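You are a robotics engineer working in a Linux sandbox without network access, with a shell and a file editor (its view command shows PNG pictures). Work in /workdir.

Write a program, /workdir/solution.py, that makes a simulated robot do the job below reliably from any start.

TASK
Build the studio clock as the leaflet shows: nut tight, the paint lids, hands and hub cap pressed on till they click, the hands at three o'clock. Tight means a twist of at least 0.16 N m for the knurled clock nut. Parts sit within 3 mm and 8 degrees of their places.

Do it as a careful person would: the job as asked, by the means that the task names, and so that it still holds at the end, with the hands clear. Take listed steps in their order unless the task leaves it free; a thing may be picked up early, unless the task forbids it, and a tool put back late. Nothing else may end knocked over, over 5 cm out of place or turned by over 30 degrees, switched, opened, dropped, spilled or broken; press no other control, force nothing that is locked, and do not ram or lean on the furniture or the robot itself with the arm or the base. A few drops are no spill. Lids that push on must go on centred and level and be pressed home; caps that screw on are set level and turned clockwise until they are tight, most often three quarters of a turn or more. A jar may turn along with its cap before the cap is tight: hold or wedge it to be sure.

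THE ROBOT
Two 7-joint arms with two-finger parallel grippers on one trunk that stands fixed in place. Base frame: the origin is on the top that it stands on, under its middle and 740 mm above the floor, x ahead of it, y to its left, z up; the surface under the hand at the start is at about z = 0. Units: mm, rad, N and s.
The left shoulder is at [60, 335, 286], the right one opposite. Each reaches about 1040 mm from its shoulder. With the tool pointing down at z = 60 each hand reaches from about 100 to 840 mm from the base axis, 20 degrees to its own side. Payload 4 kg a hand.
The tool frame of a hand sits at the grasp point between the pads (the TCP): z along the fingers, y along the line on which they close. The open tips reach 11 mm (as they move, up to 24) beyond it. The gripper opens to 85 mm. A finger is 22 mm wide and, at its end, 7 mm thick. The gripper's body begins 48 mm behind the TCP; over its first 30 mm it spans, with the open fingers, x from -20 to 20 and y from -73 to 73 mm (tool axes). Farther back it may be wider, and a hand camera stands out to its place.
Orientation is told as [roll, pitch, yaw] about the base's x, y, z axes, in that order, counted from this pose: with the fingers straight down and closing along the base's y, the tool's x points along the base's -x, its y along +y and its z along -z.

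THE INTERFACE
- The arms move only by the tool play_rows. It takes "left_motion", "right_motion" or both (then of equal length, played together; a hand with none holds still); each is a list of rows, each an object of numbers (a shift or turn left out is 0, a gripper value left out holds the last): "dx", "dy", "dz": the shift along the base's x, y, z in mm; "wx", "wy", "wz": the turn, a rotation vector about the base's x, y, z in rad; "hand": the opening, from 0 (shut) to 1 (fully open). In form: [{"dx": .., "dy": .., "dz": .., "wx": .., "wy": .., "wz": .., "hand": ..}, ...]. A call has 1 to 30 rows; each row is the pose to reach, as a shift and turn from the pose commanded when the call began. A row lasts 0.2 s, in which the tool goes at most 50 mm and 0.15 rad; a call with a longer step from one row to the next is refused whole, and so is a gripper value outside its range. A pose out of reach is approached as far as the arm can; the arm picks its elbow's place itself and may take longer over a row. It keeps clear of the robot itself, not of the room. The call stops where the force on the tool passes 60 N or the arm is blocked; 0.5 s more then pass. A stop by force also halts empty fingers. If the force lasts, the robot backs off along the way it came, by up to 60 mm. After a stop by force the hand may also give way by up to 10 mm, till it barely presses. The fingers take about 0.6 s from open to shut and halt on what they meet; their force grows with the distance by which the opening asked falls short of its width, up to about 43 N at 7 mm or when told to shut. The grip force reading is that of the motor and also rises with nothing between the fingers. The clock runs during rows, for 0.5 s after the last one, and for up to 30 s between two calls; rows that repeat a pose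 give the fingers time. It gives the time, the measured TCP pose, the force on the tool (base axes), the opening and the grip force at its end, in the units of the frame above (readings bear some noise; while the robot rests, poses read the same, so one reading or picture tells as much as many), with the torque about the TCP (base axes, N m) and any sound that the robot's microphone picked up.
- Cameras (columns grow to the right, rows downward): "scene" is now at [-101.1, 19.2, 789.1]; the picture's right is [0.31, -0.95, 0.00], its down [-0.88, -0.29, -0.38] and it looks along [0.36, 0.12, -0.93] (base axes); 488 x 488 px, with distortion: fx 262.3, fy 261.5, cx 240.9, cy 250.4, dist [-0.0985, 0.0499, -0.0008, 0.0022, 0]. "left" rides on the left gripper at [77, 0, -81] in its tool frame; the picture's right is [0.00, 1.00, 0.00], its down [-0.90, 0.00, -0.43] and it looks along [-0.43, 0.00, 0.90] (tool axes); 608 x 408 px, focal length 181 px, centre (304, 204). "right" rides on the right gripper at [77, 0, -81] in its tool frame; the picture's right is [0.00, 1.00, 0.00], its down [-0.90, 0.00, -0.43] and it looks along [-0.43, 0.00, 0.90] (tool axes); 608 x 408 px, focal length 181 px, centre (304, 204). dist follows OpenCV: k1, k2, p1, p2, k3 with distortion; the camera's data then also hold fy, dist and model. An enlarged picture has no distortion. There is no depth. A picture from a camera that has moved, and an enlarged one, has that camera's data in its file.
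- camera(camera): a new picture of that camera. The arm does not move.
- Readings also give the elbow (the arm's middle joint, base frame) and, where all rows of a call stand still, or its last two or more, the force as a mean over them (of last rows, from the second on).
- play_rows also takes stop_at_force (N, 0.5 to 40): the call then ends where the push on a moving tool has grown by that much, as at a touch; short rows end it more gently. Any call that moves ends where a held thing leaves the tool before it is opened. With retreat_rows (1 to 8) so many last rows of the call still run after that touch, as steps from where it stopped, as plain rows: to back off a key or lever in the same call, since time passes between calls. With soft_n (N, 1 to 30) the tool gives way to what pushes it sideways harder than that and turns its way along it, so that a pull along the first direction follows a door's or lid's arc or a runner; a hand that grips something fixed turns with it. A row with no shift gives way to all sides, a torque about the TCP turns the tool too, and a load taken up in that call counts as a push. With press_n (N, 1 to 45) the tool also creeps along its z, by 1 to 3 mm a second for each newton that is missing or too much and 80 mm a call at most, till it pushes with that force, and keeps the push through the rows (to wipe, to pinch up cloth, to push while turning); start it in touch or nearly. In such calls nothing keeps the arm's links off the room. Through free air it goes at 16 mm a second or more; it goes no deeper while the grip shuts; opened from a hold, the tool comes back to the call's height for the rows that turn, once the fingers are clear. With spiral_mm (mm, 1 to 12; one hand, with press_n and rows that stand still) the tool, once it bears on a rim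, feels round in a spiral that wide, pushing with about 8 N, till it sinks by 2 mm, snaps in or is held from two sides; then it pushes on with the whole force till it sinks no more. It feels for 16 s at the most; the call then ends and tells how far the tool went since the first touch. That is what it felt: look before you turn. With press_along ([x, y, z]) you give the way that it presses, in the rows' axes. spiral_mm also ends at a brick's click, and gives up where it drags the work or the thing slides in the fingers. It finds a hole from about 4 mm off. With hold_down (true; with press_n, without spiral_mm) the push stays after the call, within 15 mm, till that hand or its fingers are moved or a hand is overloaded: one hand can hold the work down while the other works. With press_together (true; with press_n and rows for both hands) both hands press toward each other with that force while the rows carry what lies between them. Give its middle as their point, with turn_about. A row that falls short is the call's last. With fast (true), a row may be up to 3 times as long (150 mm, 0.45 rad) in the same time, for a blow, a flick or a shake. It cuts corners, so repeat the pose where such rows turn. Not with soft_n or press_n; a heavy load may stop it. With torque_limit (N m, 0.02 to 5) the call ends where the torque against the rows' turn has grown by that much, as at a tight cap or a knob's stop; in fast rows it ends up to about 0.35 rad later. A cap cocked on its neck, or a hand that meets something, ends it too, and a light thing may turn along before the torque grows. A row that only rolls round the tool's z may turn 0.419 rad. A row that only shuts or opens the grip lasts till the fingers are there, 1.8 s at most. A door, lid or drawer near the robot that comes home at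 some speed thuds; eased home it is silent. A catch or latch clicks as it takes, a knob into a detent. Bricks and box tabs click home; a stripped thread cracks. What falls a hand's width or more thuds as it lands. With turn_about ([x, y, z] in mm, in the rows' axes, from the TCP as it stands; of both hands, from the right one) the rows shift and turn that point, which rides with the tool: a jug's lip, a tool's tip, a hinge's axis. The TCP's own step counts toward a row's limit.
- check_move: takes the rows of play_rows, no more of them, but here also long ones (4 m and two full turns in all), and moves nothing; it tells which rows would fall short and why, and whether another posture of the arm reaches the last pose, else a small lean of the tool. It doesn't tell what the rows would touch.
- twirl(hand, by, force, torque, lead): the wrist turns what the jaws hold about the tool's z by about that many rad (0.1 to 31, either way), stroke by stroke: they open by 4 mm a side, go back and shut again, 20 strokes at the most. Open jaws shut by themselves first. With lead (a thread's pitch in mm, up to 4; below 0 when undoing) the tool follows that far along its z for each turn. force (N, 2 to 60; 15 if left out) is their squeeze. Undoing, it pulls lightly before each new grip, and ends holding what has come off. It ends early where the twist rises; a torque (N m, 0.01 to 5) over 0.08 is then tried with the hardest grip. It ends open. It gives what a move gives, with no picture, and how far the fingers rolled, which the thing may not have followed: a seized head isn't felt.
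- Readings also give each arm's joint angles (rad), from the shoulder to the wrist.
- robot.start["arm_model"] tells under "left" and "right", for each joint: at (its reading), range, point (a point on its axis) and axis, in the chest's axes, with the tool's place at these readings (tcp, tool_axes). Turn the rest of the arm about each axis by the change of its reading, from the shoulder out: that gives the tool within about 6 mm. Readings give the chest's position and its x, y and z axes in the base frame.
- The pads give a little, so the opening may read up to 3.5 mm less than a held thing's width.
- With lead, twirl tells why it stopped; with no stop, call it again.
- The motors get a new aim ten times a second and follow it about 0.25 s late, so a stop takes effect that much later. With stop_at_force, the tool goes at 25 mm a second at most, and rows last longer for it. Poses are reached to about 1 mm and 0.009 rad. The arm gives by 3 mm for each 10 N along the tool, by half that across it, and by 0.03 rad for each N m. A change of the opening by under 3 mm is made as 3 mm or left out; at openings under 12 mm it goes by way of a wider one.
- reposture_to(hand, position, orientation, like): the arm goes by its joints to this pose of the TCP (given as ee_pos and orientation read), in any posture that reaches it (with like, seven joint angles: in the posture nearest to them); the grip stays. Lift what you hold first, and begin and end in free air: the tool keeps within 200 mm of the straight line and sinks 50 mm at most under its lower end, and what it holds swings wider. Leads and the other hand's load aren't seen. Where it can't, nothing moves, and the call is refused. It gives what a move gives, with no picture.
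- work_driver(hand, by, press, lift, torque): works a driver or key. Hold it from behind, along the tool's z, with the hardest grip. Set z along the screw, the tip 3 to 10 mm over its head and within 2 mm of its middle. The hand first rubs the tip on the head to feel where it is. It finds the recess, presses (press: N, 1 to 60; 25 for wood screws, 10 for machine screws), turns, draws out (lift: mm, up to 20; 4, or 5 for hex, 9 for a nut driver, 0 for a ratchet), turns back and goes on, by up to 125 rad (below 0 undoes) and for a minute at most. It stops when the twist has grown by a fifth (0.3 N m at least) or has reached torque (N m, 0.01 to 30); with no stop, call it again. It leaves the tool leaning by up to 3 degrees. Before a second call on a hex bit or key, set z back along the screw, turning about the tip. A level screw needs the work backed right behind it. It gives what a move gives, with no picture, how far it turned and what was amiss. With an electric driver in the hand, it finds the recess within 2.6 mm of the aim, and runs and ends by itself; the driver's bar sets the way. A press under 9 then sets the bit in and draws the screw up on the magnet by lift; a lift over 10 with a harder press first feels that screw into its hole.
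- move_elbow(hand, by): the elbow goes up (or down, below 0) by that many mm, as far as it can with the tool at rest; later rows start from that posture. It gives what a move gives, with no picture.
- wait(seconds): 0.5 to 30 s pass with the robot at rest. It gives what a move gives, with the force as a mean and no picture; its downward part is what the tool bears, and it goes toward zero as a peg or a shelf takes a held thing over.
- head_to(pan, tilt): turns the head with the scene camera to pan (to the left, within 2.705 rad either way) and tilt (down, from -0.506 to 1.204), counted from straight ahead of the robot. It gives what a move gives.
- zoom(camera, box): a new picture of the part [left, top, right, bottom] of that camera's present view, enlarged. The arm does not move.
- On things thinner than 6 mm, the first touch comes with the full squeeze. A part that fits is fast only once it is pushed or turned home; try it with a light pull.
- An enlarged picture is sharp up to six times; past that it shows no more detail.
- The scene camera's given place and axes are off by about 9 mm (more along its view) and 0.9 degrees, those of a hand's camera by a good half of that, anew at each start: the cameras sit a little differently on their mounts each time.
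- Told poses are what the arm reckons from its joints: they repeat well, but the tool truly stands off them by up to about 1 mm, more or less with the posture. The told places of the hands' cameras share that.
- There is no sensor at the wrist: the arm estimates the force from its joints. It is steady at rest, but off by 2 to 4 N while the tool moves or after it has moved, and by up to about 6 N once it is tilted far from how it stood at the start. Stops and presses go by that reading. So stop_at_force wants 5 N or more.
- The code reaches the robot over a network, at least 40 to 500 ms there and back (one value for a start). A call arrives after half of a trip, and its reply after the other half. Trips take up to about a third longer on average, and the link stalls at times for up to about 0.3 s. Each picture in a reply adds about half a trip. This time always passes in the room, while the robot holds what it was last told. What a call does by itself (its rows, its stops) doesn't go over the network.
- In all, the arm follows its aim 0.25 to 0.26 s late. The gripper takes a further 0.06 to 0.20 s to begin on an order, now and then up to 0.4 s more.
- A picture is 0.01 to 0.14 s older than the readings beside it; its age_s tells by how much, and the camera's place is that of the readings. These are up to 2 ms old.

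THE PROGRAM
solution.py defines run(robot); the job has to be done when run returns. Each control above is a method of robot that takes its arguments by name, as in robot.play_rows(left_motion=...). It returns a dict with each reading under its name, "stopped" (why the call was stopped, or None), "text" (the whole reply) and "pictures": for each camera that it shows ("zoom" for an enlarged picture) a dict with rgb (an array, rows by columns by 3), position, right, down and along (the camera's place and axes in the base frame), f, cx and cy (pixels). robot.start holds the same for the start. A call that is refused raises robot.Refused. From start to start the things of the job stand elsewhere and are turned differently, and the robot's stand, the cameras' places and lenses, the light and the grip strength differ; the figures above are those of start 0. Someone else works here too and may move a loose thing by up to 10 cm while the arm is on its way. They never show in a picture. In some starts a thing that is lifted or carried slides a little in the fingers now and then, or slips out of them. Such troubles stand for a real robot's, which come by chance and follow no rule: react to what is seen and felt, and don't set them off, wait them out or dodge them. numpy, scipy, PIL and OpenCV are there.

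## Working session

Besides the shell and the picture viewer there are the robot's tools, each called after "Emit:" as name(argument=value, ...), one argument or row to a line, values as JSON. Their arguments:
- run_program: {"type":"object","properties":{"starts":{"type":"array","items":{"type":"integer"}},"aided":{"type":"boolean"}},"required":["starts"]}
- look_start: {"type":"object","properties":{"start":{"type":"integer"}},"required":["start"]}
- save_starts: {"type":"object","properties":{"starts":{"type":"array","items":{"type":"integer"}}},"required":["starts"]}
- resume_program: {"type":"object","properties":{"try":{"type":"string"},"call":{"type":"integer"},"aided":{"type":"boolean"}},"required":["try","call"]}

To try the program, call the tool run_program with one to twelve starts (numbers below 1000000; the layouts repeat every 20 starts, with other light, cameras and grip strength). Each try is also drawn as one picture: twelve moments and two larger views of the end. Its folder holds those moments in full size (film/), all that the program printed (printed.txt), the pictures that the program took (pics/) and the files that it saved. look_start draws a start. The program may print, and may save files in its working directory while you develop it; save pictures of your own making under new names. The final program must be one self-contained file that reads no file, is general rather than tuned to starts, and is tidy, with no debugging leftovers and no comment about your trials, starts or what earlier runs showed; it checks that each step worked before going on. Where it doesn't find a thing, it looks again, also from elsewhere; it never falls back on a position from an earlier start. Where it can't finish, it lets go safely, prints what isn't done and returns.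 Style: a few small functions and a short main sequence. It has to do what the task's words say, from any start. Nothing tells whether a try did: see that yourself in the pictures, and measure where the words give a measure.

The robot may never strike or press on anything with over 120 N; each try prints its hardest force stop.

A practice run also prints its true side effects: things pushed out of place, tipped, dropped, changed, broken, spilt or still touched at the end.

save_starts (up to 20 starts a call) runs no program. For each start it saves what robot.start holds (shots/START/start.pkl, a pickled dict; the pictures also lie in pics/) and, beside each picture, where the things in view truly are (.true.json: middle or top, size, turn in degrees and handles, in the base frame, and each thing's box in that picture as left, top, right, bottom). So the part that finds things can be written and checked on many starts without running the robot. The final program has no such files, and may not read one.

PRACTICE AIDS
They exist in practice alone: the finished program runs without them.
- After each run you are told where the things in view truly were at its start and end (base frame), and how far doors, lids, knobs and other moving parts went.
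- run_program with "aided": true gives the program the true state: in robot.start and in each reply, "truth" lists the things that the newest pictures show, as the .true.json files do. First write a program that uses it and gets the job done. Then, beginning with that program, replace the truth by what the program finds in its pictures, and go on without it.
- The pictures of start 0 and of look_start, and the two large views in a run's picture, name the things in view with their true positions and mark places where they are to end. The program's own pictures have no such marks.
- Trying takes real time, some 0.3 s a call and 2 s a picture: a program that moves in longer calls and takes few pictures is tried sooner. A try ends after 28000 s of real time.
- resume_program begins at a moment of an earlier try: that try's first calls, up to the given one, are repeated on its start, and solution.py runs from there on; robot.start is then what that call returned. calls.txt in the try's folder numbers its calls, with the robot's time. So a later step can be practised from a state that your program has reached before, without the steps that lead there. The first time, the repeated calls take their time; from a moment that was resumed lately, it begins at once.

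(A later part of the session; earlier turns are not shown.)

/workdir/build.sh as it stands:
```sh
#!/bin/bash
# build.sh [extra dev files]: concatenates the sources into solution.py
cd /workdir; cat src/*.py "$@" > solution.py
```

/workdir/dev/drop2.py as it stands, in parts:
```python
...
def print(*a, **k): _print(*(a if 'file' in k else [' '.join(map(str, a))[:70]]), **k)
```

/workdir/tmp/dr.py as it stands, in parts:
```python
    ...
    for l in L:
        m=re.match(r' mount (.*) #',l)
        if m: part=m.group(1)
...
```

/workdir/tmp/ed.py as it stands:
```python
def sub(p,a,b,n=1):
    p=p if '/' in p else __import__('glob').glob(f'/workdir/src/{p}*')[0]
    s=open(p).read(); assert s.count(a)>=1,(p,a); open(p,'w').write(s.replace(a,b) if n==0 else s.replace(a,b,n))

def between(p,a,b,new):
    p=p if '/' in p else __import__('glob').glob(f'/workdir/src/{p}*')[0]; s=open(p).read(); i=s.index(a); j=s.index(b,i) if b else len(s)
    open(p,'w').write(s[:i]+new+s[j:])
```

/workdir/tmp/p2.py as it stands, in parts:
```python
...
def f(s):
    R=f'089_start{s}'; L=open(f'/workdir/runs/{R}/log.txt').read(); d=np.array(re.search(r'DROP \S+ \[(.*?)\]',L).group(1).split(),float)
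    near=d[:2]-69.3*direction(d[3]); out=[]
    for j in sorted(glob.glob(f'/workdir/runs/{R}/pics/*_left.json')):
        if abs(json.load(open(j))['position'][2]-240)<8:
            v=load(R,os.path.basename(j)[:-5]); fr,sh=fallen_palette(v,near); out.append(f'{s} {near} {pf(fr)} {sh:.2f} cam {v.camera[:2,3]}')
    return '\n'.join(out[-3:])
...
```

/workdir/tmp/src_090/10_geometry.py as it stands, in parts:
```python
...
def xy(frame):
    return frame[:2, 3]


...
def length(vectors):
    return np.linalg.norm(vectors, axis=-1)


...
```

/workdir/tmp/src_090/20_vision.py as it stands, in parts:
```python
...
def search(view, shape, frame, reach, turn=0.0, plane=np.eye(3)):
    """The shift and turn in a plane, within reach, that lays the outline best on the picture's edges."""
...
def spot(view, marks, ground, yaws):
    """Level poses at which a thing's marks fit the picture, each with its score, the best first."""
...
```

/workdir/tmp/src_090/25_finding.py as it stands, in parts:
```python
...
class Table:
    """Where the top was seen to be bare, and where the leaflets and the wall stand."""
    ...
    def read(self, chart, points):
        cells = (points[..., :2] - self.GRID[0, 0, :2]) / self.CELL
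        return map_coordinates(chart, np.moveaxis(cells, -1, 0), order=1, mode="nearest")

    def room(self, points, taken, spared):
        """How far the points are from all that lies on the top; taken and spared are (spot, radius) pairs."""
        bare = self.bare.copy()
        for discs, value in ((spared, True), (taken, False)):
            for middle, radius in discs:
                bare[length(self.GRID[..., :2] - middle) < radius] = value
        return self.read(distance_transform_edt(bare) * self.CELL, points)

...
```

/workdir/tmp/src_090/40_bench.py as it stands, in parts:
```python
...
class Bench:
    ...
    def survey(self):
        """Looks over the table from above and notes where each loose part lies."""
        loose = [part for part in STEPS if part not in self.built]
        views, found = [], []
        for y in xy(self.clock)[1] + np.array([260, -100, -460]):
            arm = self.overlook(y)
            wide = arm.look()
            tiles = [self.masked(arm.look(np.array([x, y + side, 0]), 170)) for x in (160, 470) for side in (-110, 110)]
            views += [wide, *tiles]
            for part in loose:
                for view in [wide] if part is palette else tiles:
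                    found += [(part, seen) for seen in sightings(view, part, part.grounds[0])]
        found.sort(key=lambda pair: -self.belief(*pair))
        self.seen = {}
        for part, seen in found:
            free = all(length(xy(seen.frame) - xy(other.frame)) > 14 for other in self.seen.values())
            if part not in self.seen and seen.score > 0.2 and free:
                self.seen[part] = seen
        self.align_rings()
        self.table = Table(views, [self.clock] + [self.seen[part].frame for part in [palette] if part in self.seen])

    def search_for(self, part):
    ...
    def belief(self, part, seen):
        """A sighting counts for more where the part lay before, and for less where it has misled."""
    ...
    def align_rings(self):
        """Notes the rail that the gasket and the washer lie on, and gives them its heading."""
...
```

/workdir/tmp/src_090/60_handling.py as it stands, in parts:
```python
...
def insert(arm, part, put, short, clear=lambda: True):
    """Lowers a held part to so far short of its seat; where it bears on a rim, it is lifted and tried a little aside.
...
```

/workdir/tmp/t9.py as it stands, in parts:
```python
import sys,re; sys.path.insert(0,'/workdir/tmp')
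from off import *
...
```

```bash
cd /workdir && python3 - <<'E'
import sys; sys.path.insert(0,'/workdir/tmp')
from ed import *
sub('40','''        found.sort(key=lambda pair: -self.belief(*pair))
        self.seen = {}
        for part, seen in found:
            free = all(length(xy(seen.frame) - xy(other.frame)) > 14 for other in self.seen.values())
            if part not in self.seen and seen.score > 0.2 and free:
                self.seen[part] = seen
        self.align_rings()
        self.table = Table(views, [self.clock] + [self.seen[part].frame for part in [palette] if part in self.seen])
''','''        best = self.sort_out(found)
        self.table = Table(views, [self.clock] + [best[part].frame for part in [palette] if part in best])
        self.seen = self.sort_out([(part, seen) for part, seen in found if not self.table.on_leaflet(seen.frame)])
        self.align_rings()

    def sort_out(self, found):
        """The most credible sighting of each part, no two of them at one spot."""
        best = {}
        for part, seen in sorted(found, key=lambda pair: -self.belief(*pair)):
            free = all(length(xy(seen.frame) - xy(other.frame)) > 14 for other in best.values())
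            if part not in best and seen.score > 0.2 and free:
                best[part] = seen
        return best
''')
sub('25','''    def room(self''','''    def on_leaflet(self, frame):
        return self.read(self.from_tall, frame[None, :3, 3])[0] < -20

    def room(self''')
import glob,re,collections
R=collections.defaultdict(list); M=collections.defaultdict(list); T=collections.Counter()
for d in sorted(glob.glob('runs/0*')):
    if int(d[5:8]) not in (68,77,78,88,90): continue
    part=None
    for l in open(d+'/log.txt'):
        m=re.match(r' mount (.*) #',l)
        if m: part=m.group(1); first=True
        m=re.search(r'refind (\w+) ([\d.]+)',l)
        if m and first: R[part].append((float(m.group(2)) if m.group(1)=='True' else 0,d[14:])); first=False
        m=re.search(r'TROUBLE (.*)',l)
        if m: T[re.sub(r'\w+ lid','lid',re.sub(r'row \d+|left |right ','',m.group(1)))[:60]]+=1
for p in R: print(p,sorted(R[p])[:5])
for k,v in T.most_common(): print(v,k)
E
```

```text
Traceback (most recent call last):
  File "<stdin>", line 34, in <module>
FileNotFoundError: [Errno 2] No such file or directory: 'runs/078_start141/log.txt'
```

```bash
cd /workdir && grep -n "on_leaflet\|sort_out" src/*.py | head -20 && ./build.sh && python3 tmp/lint.py; wc -l solution.py; diff <(cat tmp/clean_090.py) solution.py
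```

```text
src/25_finding.py:129:    def on_leaflet(self, frame):
src/40_bench.py:111:        best = self.sort_out(found)
src/40_bench.py:113:        self.seen = self.sort_out([(part, seen) for part, seen in found if not self.table.on_leaflet(seen.frame)])
src/40_bench.py:116:    def sort_out(self, found):
long search 25
long spot 25
long retrieve_palette 27
place_movement unused locals {'bench'}
place_gasket unused locals {'bench'}
place_palette unused locals {'bench'}
place_washer unused locals {'bench'}
place_snap unused locals {'bench'}
2007 lines
2006 solution.py
658a659,661
>     def on_leaflet(self, frame):
>         return self.read(self.from_tall, frame[None, :3, 3])[0] < -20
> 
1053,1058c1056,1058
<         found.sort(key=lambda pair: -self.belief(*pair))
<         self.seen = {}
<         for part, seen in found:
<             free = all(length(xy(seen.frame) - xy(other.frame)) > 14 for other in self.seen.values())
<             if part not in self.seen and seen.score > 0.2 and free:
<                 self.seen[part] = seen
---
>         best = self.sort_out(found)
>         self.table = Table(views, [self.clock] + [best[part].frame for part in [palette] if part in best])
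>         self.seen = self.sort_out([(part, seen) for part, seen in found if not self.table.on_leaflet(seen.frame)])
1060c1060,1068
<         self.table = Table(views, [self.clock] + [self.seen[part].frame for part in [palette] if part in self.seen])
---
> 
>     def sort_out(self, found):
>         """The most credible sighting of each part, no two of them at one spot."""
>         best = {}
>         for part, seen in sorted(found, key=lambda pair: -self.belief(*pair)):
>             free = all(length(xy(seen.frame) - xy(other.frame)) > 14 for other in best.values())
>             if part not in best and seen.score > 0.2 and free:
>                 best[part] = seen
>         return best
```

```bash
cd /workdir && sed -n 1,420p solution.py
```

```text
"""Builds the studio clock. Units: mm, rad, N. Poses are 4 x 4 matrices in the base frame."""
import itertools
from contextlib import suppress
from dataclasses import dataclass, replace
from functools import cached_property

import cv2
import numpy as np
from scipy.ndimage import binary_opening, distance_transform_edt, map_coordinates
from scipy.optimize import least_squares
from scipy.spatial.transform import Rotation

PI = np.pi


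class Trouble(Exception):
    """A step did not work."""


# ---------------------------------------------------------------- poses

def pose(x=0.0, y=0.0, z=0.0, yaw=0.0, pitch=0.0, roll=0.0):
    (a, b, c), (p, q, r) = np.cos([yaw, pitch, roll]).tolist(), np.sin([yaw, pitch, roll]).tolist()
    return np.array([[a * b, a * q * r - p * c, a * q * c + p * r, x],
                     [p * b, p * q * r + a * c, p * q * c - a * r, y],
                     [-q, b * r, b * c, z], [0, 0, 0, 1]], float)


def nudge(step):
    """The pose that a shift and a rotation vector make."""
    frame = pose(*step[:3])
    frame[:3, :3] = Rotation.from_rotvec(step[3:6]).as_matrix()
    return frame


def shifted(frame, step, axes=np.eye(3)):
    """A pose after a shift and a turn about its own origin, both told in the given axes."""
    step = np.asarray(step, float)
    return pose(*frame[:3, 3]) @ nudge(np.r_[axes @ step[:3], axes @ step[3:6]]) @ pose(*-frame[:3, 3]) @ frame


def leaning(frame, angle, toward):
    """A pose tipped by an angle about a level axis of this direction."""
    return shifted(frame, [0, 0, 0, *angle * direction(toward), 0])


def apply(frame, points):
    return np.asarray(points, float) @ frame[:3, :3].T + frame[:3, 3]


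def xy(frame):
    return frame[:2, 3]


def heading(frame):
    return np.arctan2(frame[1, 0], frame[0, 0])


def lean(frame):
    return np.arccos(np.clip(frame[2, 2], -1, 1))


def wrap(angle):
    return (angle + PI) % (2 * PI) - PI


def length(vectors):
    return np.linalg.norm(vectors, axis=-1)


def direction(angle):
    return np.stack([np.cos(angle), np.sin(angle)], -1)


# ---------------------------------------------------------------- shapes

def circle(radius, z, centre=(0.0, 0.0), count=48):
    points = centre + radius * direction(np.arange(count) * 2 * PI / count)
    return np.c_[points, np.full(count, z)]


def turned(*profile):
    """A convex solid of revolution from (radius, z) pairs."""
    return np.vstack([circle(radius, z) for radius, z in profile])


def box(xs, ys, zs):
    return np.array([(x, y, z) for x in xs for y in ys for z in zs], float)


def block(xs, ys, zs, chamfer):
    """A box with its edges taken off."""
    sides = np.array([xs, ys, zs], float)
    return np.vstack([box(*sides + np.outer(inset, (chamfer, -chamfer))) for inset in 1 - np.eye(3)])


def rod(z, *profile):
    """A convex round rod along x from (radius, x) pairs."""
    return turned(*profile)[:, [2, 0, 1]] + [0, 0, z]


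class Shape:
    """What shows of a thing: convex solids (later ones in front), rims (with the sign of their step in
    brightness) and the two ends of bores that one sees through."""

    def __init__(self, solids=(), rims=(), bores=()):
        self.solids, self.rims, self.bores = list(solids), list(rims), list(bores)
        self.points = np.vstack(self.solids + [rim for rim, _ in self.rims])
        self.bulk = np.vstack([self.points, self.points * (1, 1, 0)])
        self.size = max(length(self.points[:, :2]))
        self.centre = np.array([0, 0, self.points[:, 2].max() / 2])

    def resting(self, frame, spot, ground):
        """The pose, turned as this one, in which the centre is above a spot and the lowest point on the ground."""
        return pose(*spot - apply(frame, self.centre)[:2], ground - self.foot(frame)) @ frame

    def foot(self, frame):
        return apply(frame, self.bulk)[:, 2].min()


def clock_hand(hub, bore, reach):
    """A clock hand that points along x."""
    shank = rod(2.6, (2, -18.3), (2.6, -6), (2.8, reach - 9), (2, reach - 4.5), (0.2, reach))
    return Shape([shank, turned((hub, 0), (hub, 7.3), (hub - 0.5, 7.8))], [(circle(bore, 7.8), 0)])


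def ring(outer, inner, height, narrowed=1.0):
    scale = (1, narrowed, 1)
    return Shape([turned((outer, 0), (outer, height)) * scale], bores=[[circle(inner, z) * scale for z in (0, height)]])


# ---------------------------------------------------------------- the parts' shapes

# The clock's frame: x toward three o'clock, y toward twelve, the origin under the shaft.
POCKET_SIDE = [(28.8, -28.8), (28.8, -13.05), (46.1, -13.05), (46.1, 13.05), (28.8, 13.05), (28.8, 28.8),
               (9.8, 28.8), (9.8, 40)]
POCKET = np.array([(x, y, 20) for x, y in POCKET_SIDE] + [(-x, y, 20) for x, y in POCKET_SIDE[::-1]])
BOARD = [(-102 * share, 11 * share, 107.5 - 30.5 * share) for share in np.linspace(0, 1, 5)]    # the palette as discs
PINS = [(36, 45), (-36, 45)]
WELLS = {hour: 80 * direction(PI / 2 - hour * PI / 6) for hour in range(1, 13)}
SHAFT = [turned((4.9, 16), (4.9, 37), (3.9, 39)), turned((3.0, 39), (3.0, 47), (2.4, 48)),
         turned((1.7, 48), (1.7, 60), (0.8, 62))]
FREE_THREAD = 33.0      # the angle by which the nut spins down before it can bear on the washer
WHOLE_THREAD = 56.0     # a nut that is still loose after this angle has not taken on the thread

BACK = Shape([turned((100, 0), (100, 20))], [(POCKET, 1)])
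SUNK_MOVEMENT = Shape(SHAFT, [(circle(3, 16, (0, 33.5)), -1)])
MOVEMENT = Shape([block((-8.6, 8.6), (27, 38.5), (0, 15.4), 0.5), block((-27.6, 27.6), (-27.6, 27.6), (0, 15.8), 1), *SHAFT],
                 SUNK_MOVEMENT.rims)
PALETTE = Shape(rims=[(circle(12.35, 8, well), 1) for well in WELLS.values()]
                + [(circle(3.1, 8, pin), 1) for pin in PINS] + [(circle(4.8, 8), 1)])
GASKET, WASHER = ring(12.6, 5.35, 2), ring(10.6, 5.35, 1.3)
NUT = Shape(rims=[(circle(10.2, 10), 0), (circle(5.2, 10), 1)])
LID = Shape([turned((9.1, 15), (9.1, 17.8), (1.5, 21.2)), turned((10.4, 0), (11.5, 1.2), (11.8, 6), (11.8, 15.8), (11, 17))],
            [(circle(10.35, 17), 0)])
HOUR_HAND, MINUTE_HAND = clock_hand(7.8, 3.2, 48), clock_hand(6.8, 1.95, 65)
CAP = Shape([turned((6.2, 0), (6.4, 8.9), (3.5, 11.5))])


def squeezed_gasket(opening):
    return ring(12.6, 5.3, 1.8, min(1, (opening - 4.2) / 21))


# ---------------------------------------------------------------- colours

# As they show once a picture is balanced so that the table has its colour.
TABLE = (150, 175, 150)
COLOURS = [("table", TABLE), ("table", (95, 113, 96)), ("wood", (177, 142, 92)), ("wood", (140, 108, 70)),
           ("slate", (93, 109, 113)), ("rubber", (168, 81, 64)), ("brass", (224, 187, 73)), ("brass", (150, 115, 35)),
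           ("brass", (226, 215, 105)), ("gleam", (226, 220, 145)),
           ("yellow", (234, 220, 62)), ("orange", (219, 138, 59)), ("red", (196, 62, 54)), ("pink", (232, 124, 161)),
           ("purple", (143, 85, 155)), ("blue", (60, 108, 175)), ("teal", (52, 159, 152)), ("green", (147, 200, 74)),
           ("brown", (113, 80, 58)), ("black", (55, 56, 54)), ("grey", (132, 138, 135)), ("white", (232, 239, 223))]
GROUND, UNSEEN = "table wood", len(COLOURS)


def among(colours):
    """For each of the known colours, whether it is one of these; a half for what is out of sight."""
    return np.array([name in colours.split() for name, _ in COLOURS] + [0.5])


def hue_and_tone(rgb):
    red, green, blue = np.moveaxis(np.log(np.asarray(rgb, np.float32) + 20), -1, 0)
    return np.stack([red - green, blue - green, 0.1 * (red + green + blue)], -1)


def colour_labels(rgb):
    """For each pixel, the number of the nearest of the known colours."""
    rgb = cv2.GaussianBlur(rgb, (0, 0), 0.8)
    red, blue, tone = np.moveaxis(hue_and_tone(rgb), -1, 0)
    greenish = (abs(red + blue + 0.26) < 0.13) & (abs(red - blue) < 0.22) & (tone > 1.35)
    table = np.median(rgb[greenish], 0) if greenish.mean() > 0.02 else TABLE
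    known = hue_and_tone([colour for _, colour in COLOURS])
    return np.argmax(hue_and_tone(rgb * np.divide(TABLE, table)) @ known.T - np.sum(known ** 2, 1) / 2, -1)


def dots(z, *spots):
    return np.array([(x, y, z) for x, y in spots], float)


def rings(z, *radii):
    return np.vstack([circle(radius, z, count=12) for radius in radii])


# Marks tell a thing by the colours at points of it; the first point is the one to search for.
def lid_marks(colour):
    return [(colour, rings(17, 0, 4, 7.5)), (GROUND, rings(8.5, 17, 19)), (GROUND, rings(8.5, 23, 27))]


def hand_marks(tip, reach):
    return [(tip, box((reach - 7, reach - 9, reach - 5), [0], [4])), ("black", box(range(-10, reach - 26, 4), [0], [5])),
            ("black grey", rings(7, 4.5)), (GROUND, box((-16, 15, 25, 35), (-7.5, 7.5), [2]))]


BACK_MARKS = [("slate", dots(20, (0, -70))), ("slate", rings(20, 70, 90)), (GROUND, rings(10, 120))]
MOVEMENT_MARKS = [("black", box((18, -18, -22, 22), (-20, -10, 10, 20), [16])),
                  ("black grey slate", box((-6, 6), (30, 34), [15])),
                  (GROUND, dots(10, (-23, 37), (23, 37), (-18, 40), (18, 40))), (GROUND, rings(8, 50))]
PALETTE_MARKS = [("wood", dots(8, (-52, 0))), ("wood", rings(8, 30, 100)), ("wood", box((-115, -165), (-15, 0, 15), [8])),
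                 ("table", dots(8, (-140, 12), (-195, 0), (-140, 92), (-150, -85), (122, 0), (0, 125), (0, -125)))]
GASKET_MARKS = [("rubber red", rings(2, 8, 10.5)), ("wood brown black", rings(2, 1.5)), (GROUND + " brown", rings(0, 17))]
WASHER_MARKS = [("brass gleam yellow", rings(1, 7.5, 8.5)), ("wood brown black", rings(1, 1.5)),
                (GROUND + " brown", rings(0, 15))]
NUT_MARKS = [("white grey", rings(10, 7.5, 8.5)), ("black brown slate wood", rings(10, 1.5)), (GROUND, rings(5, 19))]
CAP_MARKS = [("brass gleam", dots(7, (0, 0))), ("brass gleam yellow white", rings(7, 2)), ("brass yellow", rings(7, 4.5)),
             (GROUND, rings(5, 10.5, 12)), (GROUND + " white", rings(5, 15, 18))]


# ---------------------------------------------------------------- the kit

def angles(count):
    return np.arange(count) * 2 * PI / count


@dataclass(eq=False)
class Part:
    name: str
    shape: Shape
    marks: list
    seat: np.ndarray            # its place in the clock's frame
    width: float = 0.0          # between the pads
    gape: float = 0.0           # the opening that lets it go
    tip: float = 0.0            # how high above its foot the finger tips end
    squeeze: float = 0.0        # the opening asked while it is held
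    middle: tuple = (0, 0, 5)   # the point between the pads, before the turn of the grip
    grips: tuple = tuple(angles(24))
    grounds: tuple = (0, 8)     # the heights at which it may lie, the likeliest first
    yaws: int = 1               # how many turns to try when looking for it
    keyed: bool = False         # whether its turn matters
    leans: tuple = ()           # the angles from upright at which it may also come to rest
    fuss: float = 5             # the cost of fitting it with the tool tilted


def lid(colour, hour):
    return Part(colour + " lid", LID, lid_marks(colour), pose(*WELLS[hour], 24.2), 23.3, 30, 9, middle=(0, 0, 13),
                leans=(0.35, PI / 2, 2.65, PI))


back = Part("back", BACK, BACK_MARKS, pose(), grounds=(0,), keyed=True)
movement = Part("movement", MOVEMENT, MOVEMENT_MARKS, pose(z=4), 55, 64, grips=(PI / 2, -PI / 2), yaws=24, keyed=True,
                leans=(0.15,), fuss=30)
gasket = Part("gasket", GASKET, GASKET_MARKS, pose(z=20), 22.5, 36, -4.5, 19.3, (0, 0, 1), grounds=(16, 8, 0))
palette = Part("palette", PALETTE, PALETTE_MARKS, pose(z=21.5), 66, 73, -4.5, 0, (69.3, 0, 5),
               grips=tuple(angles(12)[3:10]), grounds=(29.5, 0), yaws=36, keyed=True)
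washer = Part("washer", WASHER, WASHER_MARKS, pose(z=29.7), 22.4, 32, -3.5, 18, (0, 0, 1), grounds=(16, 8, 0))
nut = Part("nut", NUT, NUT_MARKS, pose(z=30.7), 21.5, 29, 1.5, grounds=(8, 0), leans=(0.25, 0.55), fuss=40)
lids = [lid(colour, hour) for colour, hour in zip(
    "pink red orange yellow green teal blue purple white grey black brown".split(), (3, 2, 1, 12, 7, 6, 5, 4, 11, 10, 9, 8))]
hour_hand = Part("hour hand", HOUR_HAND, hand_marks("red rubber", 48), pose(z=43.7), 16.3, 24, 1.7,
                 grips=(0, PI), grounds=(8, 0), yaws=72, keyed=True)
minute_hand = Part("minute hand", MINUTE_HAND, hand_marks("blue", 65), pose(z=52.3, yaw=PI / 2), 14.3, 22, 1.7,
                   grips=(0, PI), grounds=(8, 0), yaws=72, keyed=True)
hands = [hour_hand, minute_hand]
cap = Part("hub cap", CAP, CAP_MARKS, pose(z=60.5), 13.3, 21, 1.7, leans=(0.5, PI / 2, 2.5, PI))
stem = replace(movement, width=9.8, gape=24, tip=20, middle=(0, 0, 26), grips=tuple(angles(24)))  # the movement by its shaft
STEPS = [movement, gasket, palette, washer, nut, *lids, *hands, cap]


def columns(built):
    """The clock with these parts on it as upright cylinders, in rows of x, y, radius and height."""
    rows = [(0, 0, 100, 17)] + [(0, 0, 11, 66)] * (movement in built) + [(*disc, 26) for disc in BOARD] * (palette in built)
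    rows += [(*xy(part.seat), 12, 45) for part in lids if part in built]
    for hand in [part for part in hands if part in built]:
        rows += [(*xy(hand.seat @ pose(x)), 5, 58) for x in np.arange(-15, hand.shape.size, 6)]
    return np.array(rows)


def face(built):
    """What shows of the clock once these parts are on it."""
    if palette not in built:
        return BACK
    top = 28.8 if nut in built else 29.6
    return Shape([apply(part.seat, turned((12.35, 4.6), (11.8, 15.3), (11.2, 16.5))) for part in lids if part in built],
                 [(circle(12.35, top, xy(part.seat)), 1) for part in lids if part not in built]
                 + [(circle(3.1, top, pin), 1) for pin in PINS])


# ---------------------------------------------------------------- pictures

class View:
    """A picture with its camera; mount is the camera's true pose relative to the told one."""

    def __init__(self, picture, mount=np.eye(4)):
        self.rgb = np.asarray(picture["rgb"], np.float32)
        self.focal, self.middle = picture["f"], np.array([picture["cx"], picture["cy"]])
        self.told = pose(*picture["position"])
        axes = np.array([picture["right"], picture["down"], picture["along"]]).T
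        self.told[:3, :3] = Rotation.from_matrix(axes).as_matrix()
        self.camera = self.told @ mount
        self.blockers = []
        self.blurs = {}

    def project(self, points):
        local = (points - self.camera[:3, 3]) @ self.camera[:3, :3]
        return self.middle + self.focal * local[..., :2] / np.maximum(local[..., 2:], 1.0)

    def on_level(self, pixels, z):
        """Where the rays of these pixels meet a level plane."""
        flat = (np.asarray(pixels, float) - self.middle) / self.focal
        rays = np.concatenate([flat, np.ones_like(flat[..., :1])], -1) @ self.camera[:3, :3].T
        return self.camera[:3, 3] + rays * (z - self.camera[2, 3]) / np.minimum(rays[..., 2:], -0.05)

    def scale(self, point):
        """Pixels for a millimetre at that point."""
        return self.focal / max((point - self.camera[:3, 3]) @ self.camera[:3, 2], 1.0)

    def shows(self, pixels, margin=3):
        return np.all((pixels > margin) & (pixels < np.array(self.rgb.shape[1::-1]) - 1 - margin), -1)

    def sample(self, pixels, blur=1.0):
        if blur not in self.blurs:
            self.blurs[blur] = cv2.GaussianBlur(self.rgb, (0, 0), blur)
        grid = np.clip(pixels, -9, 999).astype(np.float32)
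        return cv2.remap(self.blurs[blur], grid, None, cv2.INTER_LINEAR, borderMode=cv2.BORDER_REPLICATE)

    @cached_property
    def labels(self):
        labels = colour_labels(self.rgb).astype(np.uint8)
        for solid in self.blockers:
            cv2.fillConvexPoly(labels, self.contour(solid).astype(np.int32), UNSEEN)
        return labels

    def has(self, colours, points):
        """Which points have one of these colours; a half where they are out of sight."""
        pixels = self.project(points)
        columns, rows = np.moveaxis(np.clip(pixels + 0.5, 0, np.array(self.labels.shape[::-1]) - 1).astype(int), -1, 0)
        return among(colours)[np.where(self.shows(pixels, 0), self.labels[rows, columns], UNSEEN)]

    def hull(self, points):
        return cv2.convexHull(self.project(points).astype(np.float32), returnPoints=False)[:, 0]

    def contour(self, points):
        return cv2.convexHull(self.project(points).astype(np.float32))[:, 0]


def spread(view, frame, loop, spacing):
    """Points spaced evenly along a closed line in the picture, with its outward normals there."""
    loop = np.vstack([loop, loop[:1]])
    pixels = view.project(apply(frame, loop))
    steps = np.diff(pixels, axis=0)
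    run = np.r_[0, np.cumsum(length(steps))]
    at = np.linspace(0, run[-1], int(np.clip(run[-1] / spacing, 10, 90)), endpoint=False) + 1e-3
    points = np.stack([np.interp(at, run, column) for column in loop.T], 1)
    along = steps[np.clip(np.searchsorted(run, at) - 1, 0, len(steps) - 1)]
    sense = np.sign(np.sum(pixels[:-1, 0] * pixels[1:, 1] - pixels[1:, 0] * pixels[:-1, 1]))
    return points, sense * along[:, ::-1] * [1, -1] / np.maximum(length(along)[:, None], 1e-9)


def inside(pixels, hull, margin):
    """Which pixels lie within a hull that is widened by the margin."""
    result = np.all((pixels > hull.min(0) - margin) & (pixels < hull.max(0) + margin), 1)
    result[result] = [cv2.pointPolygonTest(hull, tuple(pixel), True) > -margin for pixel in pixels[result]]
    return result


def outline(view, shape, frame):
    """The edges of a shape that should be in sight: own points, normals in the picture, signs of the step."""
    solids = [apply(frame, solid) for solid in shape.solids]
    hulls = [view.contour(solid) for solid in solids]
    lines = [(solid[view.hull(solids[i])], 0, hulls[i + 1:], None) for i, solid in enumerate(shape.solids)]
    elevation = (view.camera[:3, 3] - frame[:3, 3]) @ frame[:3, 2]
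    lines += [(rim, sign, [], None) for rim, sign in shape.rims if elevation > rim[0, 2] + 25]
    lines += [(ends[i], 0, [], view.contour(apply(frame, ends[1 - i]))) for ends in shape.bores for i in (0, 1)]
    blockers = [view.contour(solid) for solid in view.blockers]
    found = [(np.zeros((0, 3)), np.zeros((0, 2)), np.zeros(0))]
    for loop, sign, covers, window in lines:
        points, normals = spread(view, frame, loop, 6.0)
        pixels = view.project(apply(frame, points))
        seen = view.shows(pixels, 6) & (window is None or inside(pixels, window, 0.3))
        for hull in covers + blockers:
            seen &= ~inside(pixels, hull, 3)
        found.append((points[seen], normals[seen], np.full(seen.sum(), sign)))
    return [np.concatenate(column) for column in zip(*found)]


def contrast(inner, outer, signs):
    """Strength of a colour step, relative to the brightness; none where its sign is wrong."""
    step = outer - inner
    strength = length(step) / (length(outer + inner) / 2 + 90)
    return np.where(signs * step.sum(-1) < 0, 0.0, strength)


def search(view, shape, frame, reach, turn=0.0, plane=np.eye(3)):
    """The shift and turn in a plane, within reach, that lays the outline best on the picture's edges."""
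    scale = view.scale(frame[:3, 3])
    size = shape.size
    step = max(reach / 8, 1.5 / scale)
    while True:
        blur = round(max(1.0, 0.6 * step * scale), 1)
        ticks = np.arange(-np.ceil(reach / step), np.ceil(reach / step) + 1) * step
        shifts = box(ticks, ticks, [0]) @ plane.T
        turns = np.ceil(turn * size / step / 1.5)
        best = (-1.0, frame)
        for angle in np.linspace(-turn, turn, 2 * int(turns) + 1):
            trial = shifted(frame, np.r_[0, 0, 0, 0, 0, angle], plane)
            points, normals, signs = outline(view, shape, trial)
            if len(points) < 8:
                continue
            pixels = view.project(apply(trial, points) + shifts[:, None])
            steps = contrast(view.sample(pixels - blur * normals, blur), view.sample(pixels + blur * normals, blur), signs)
```

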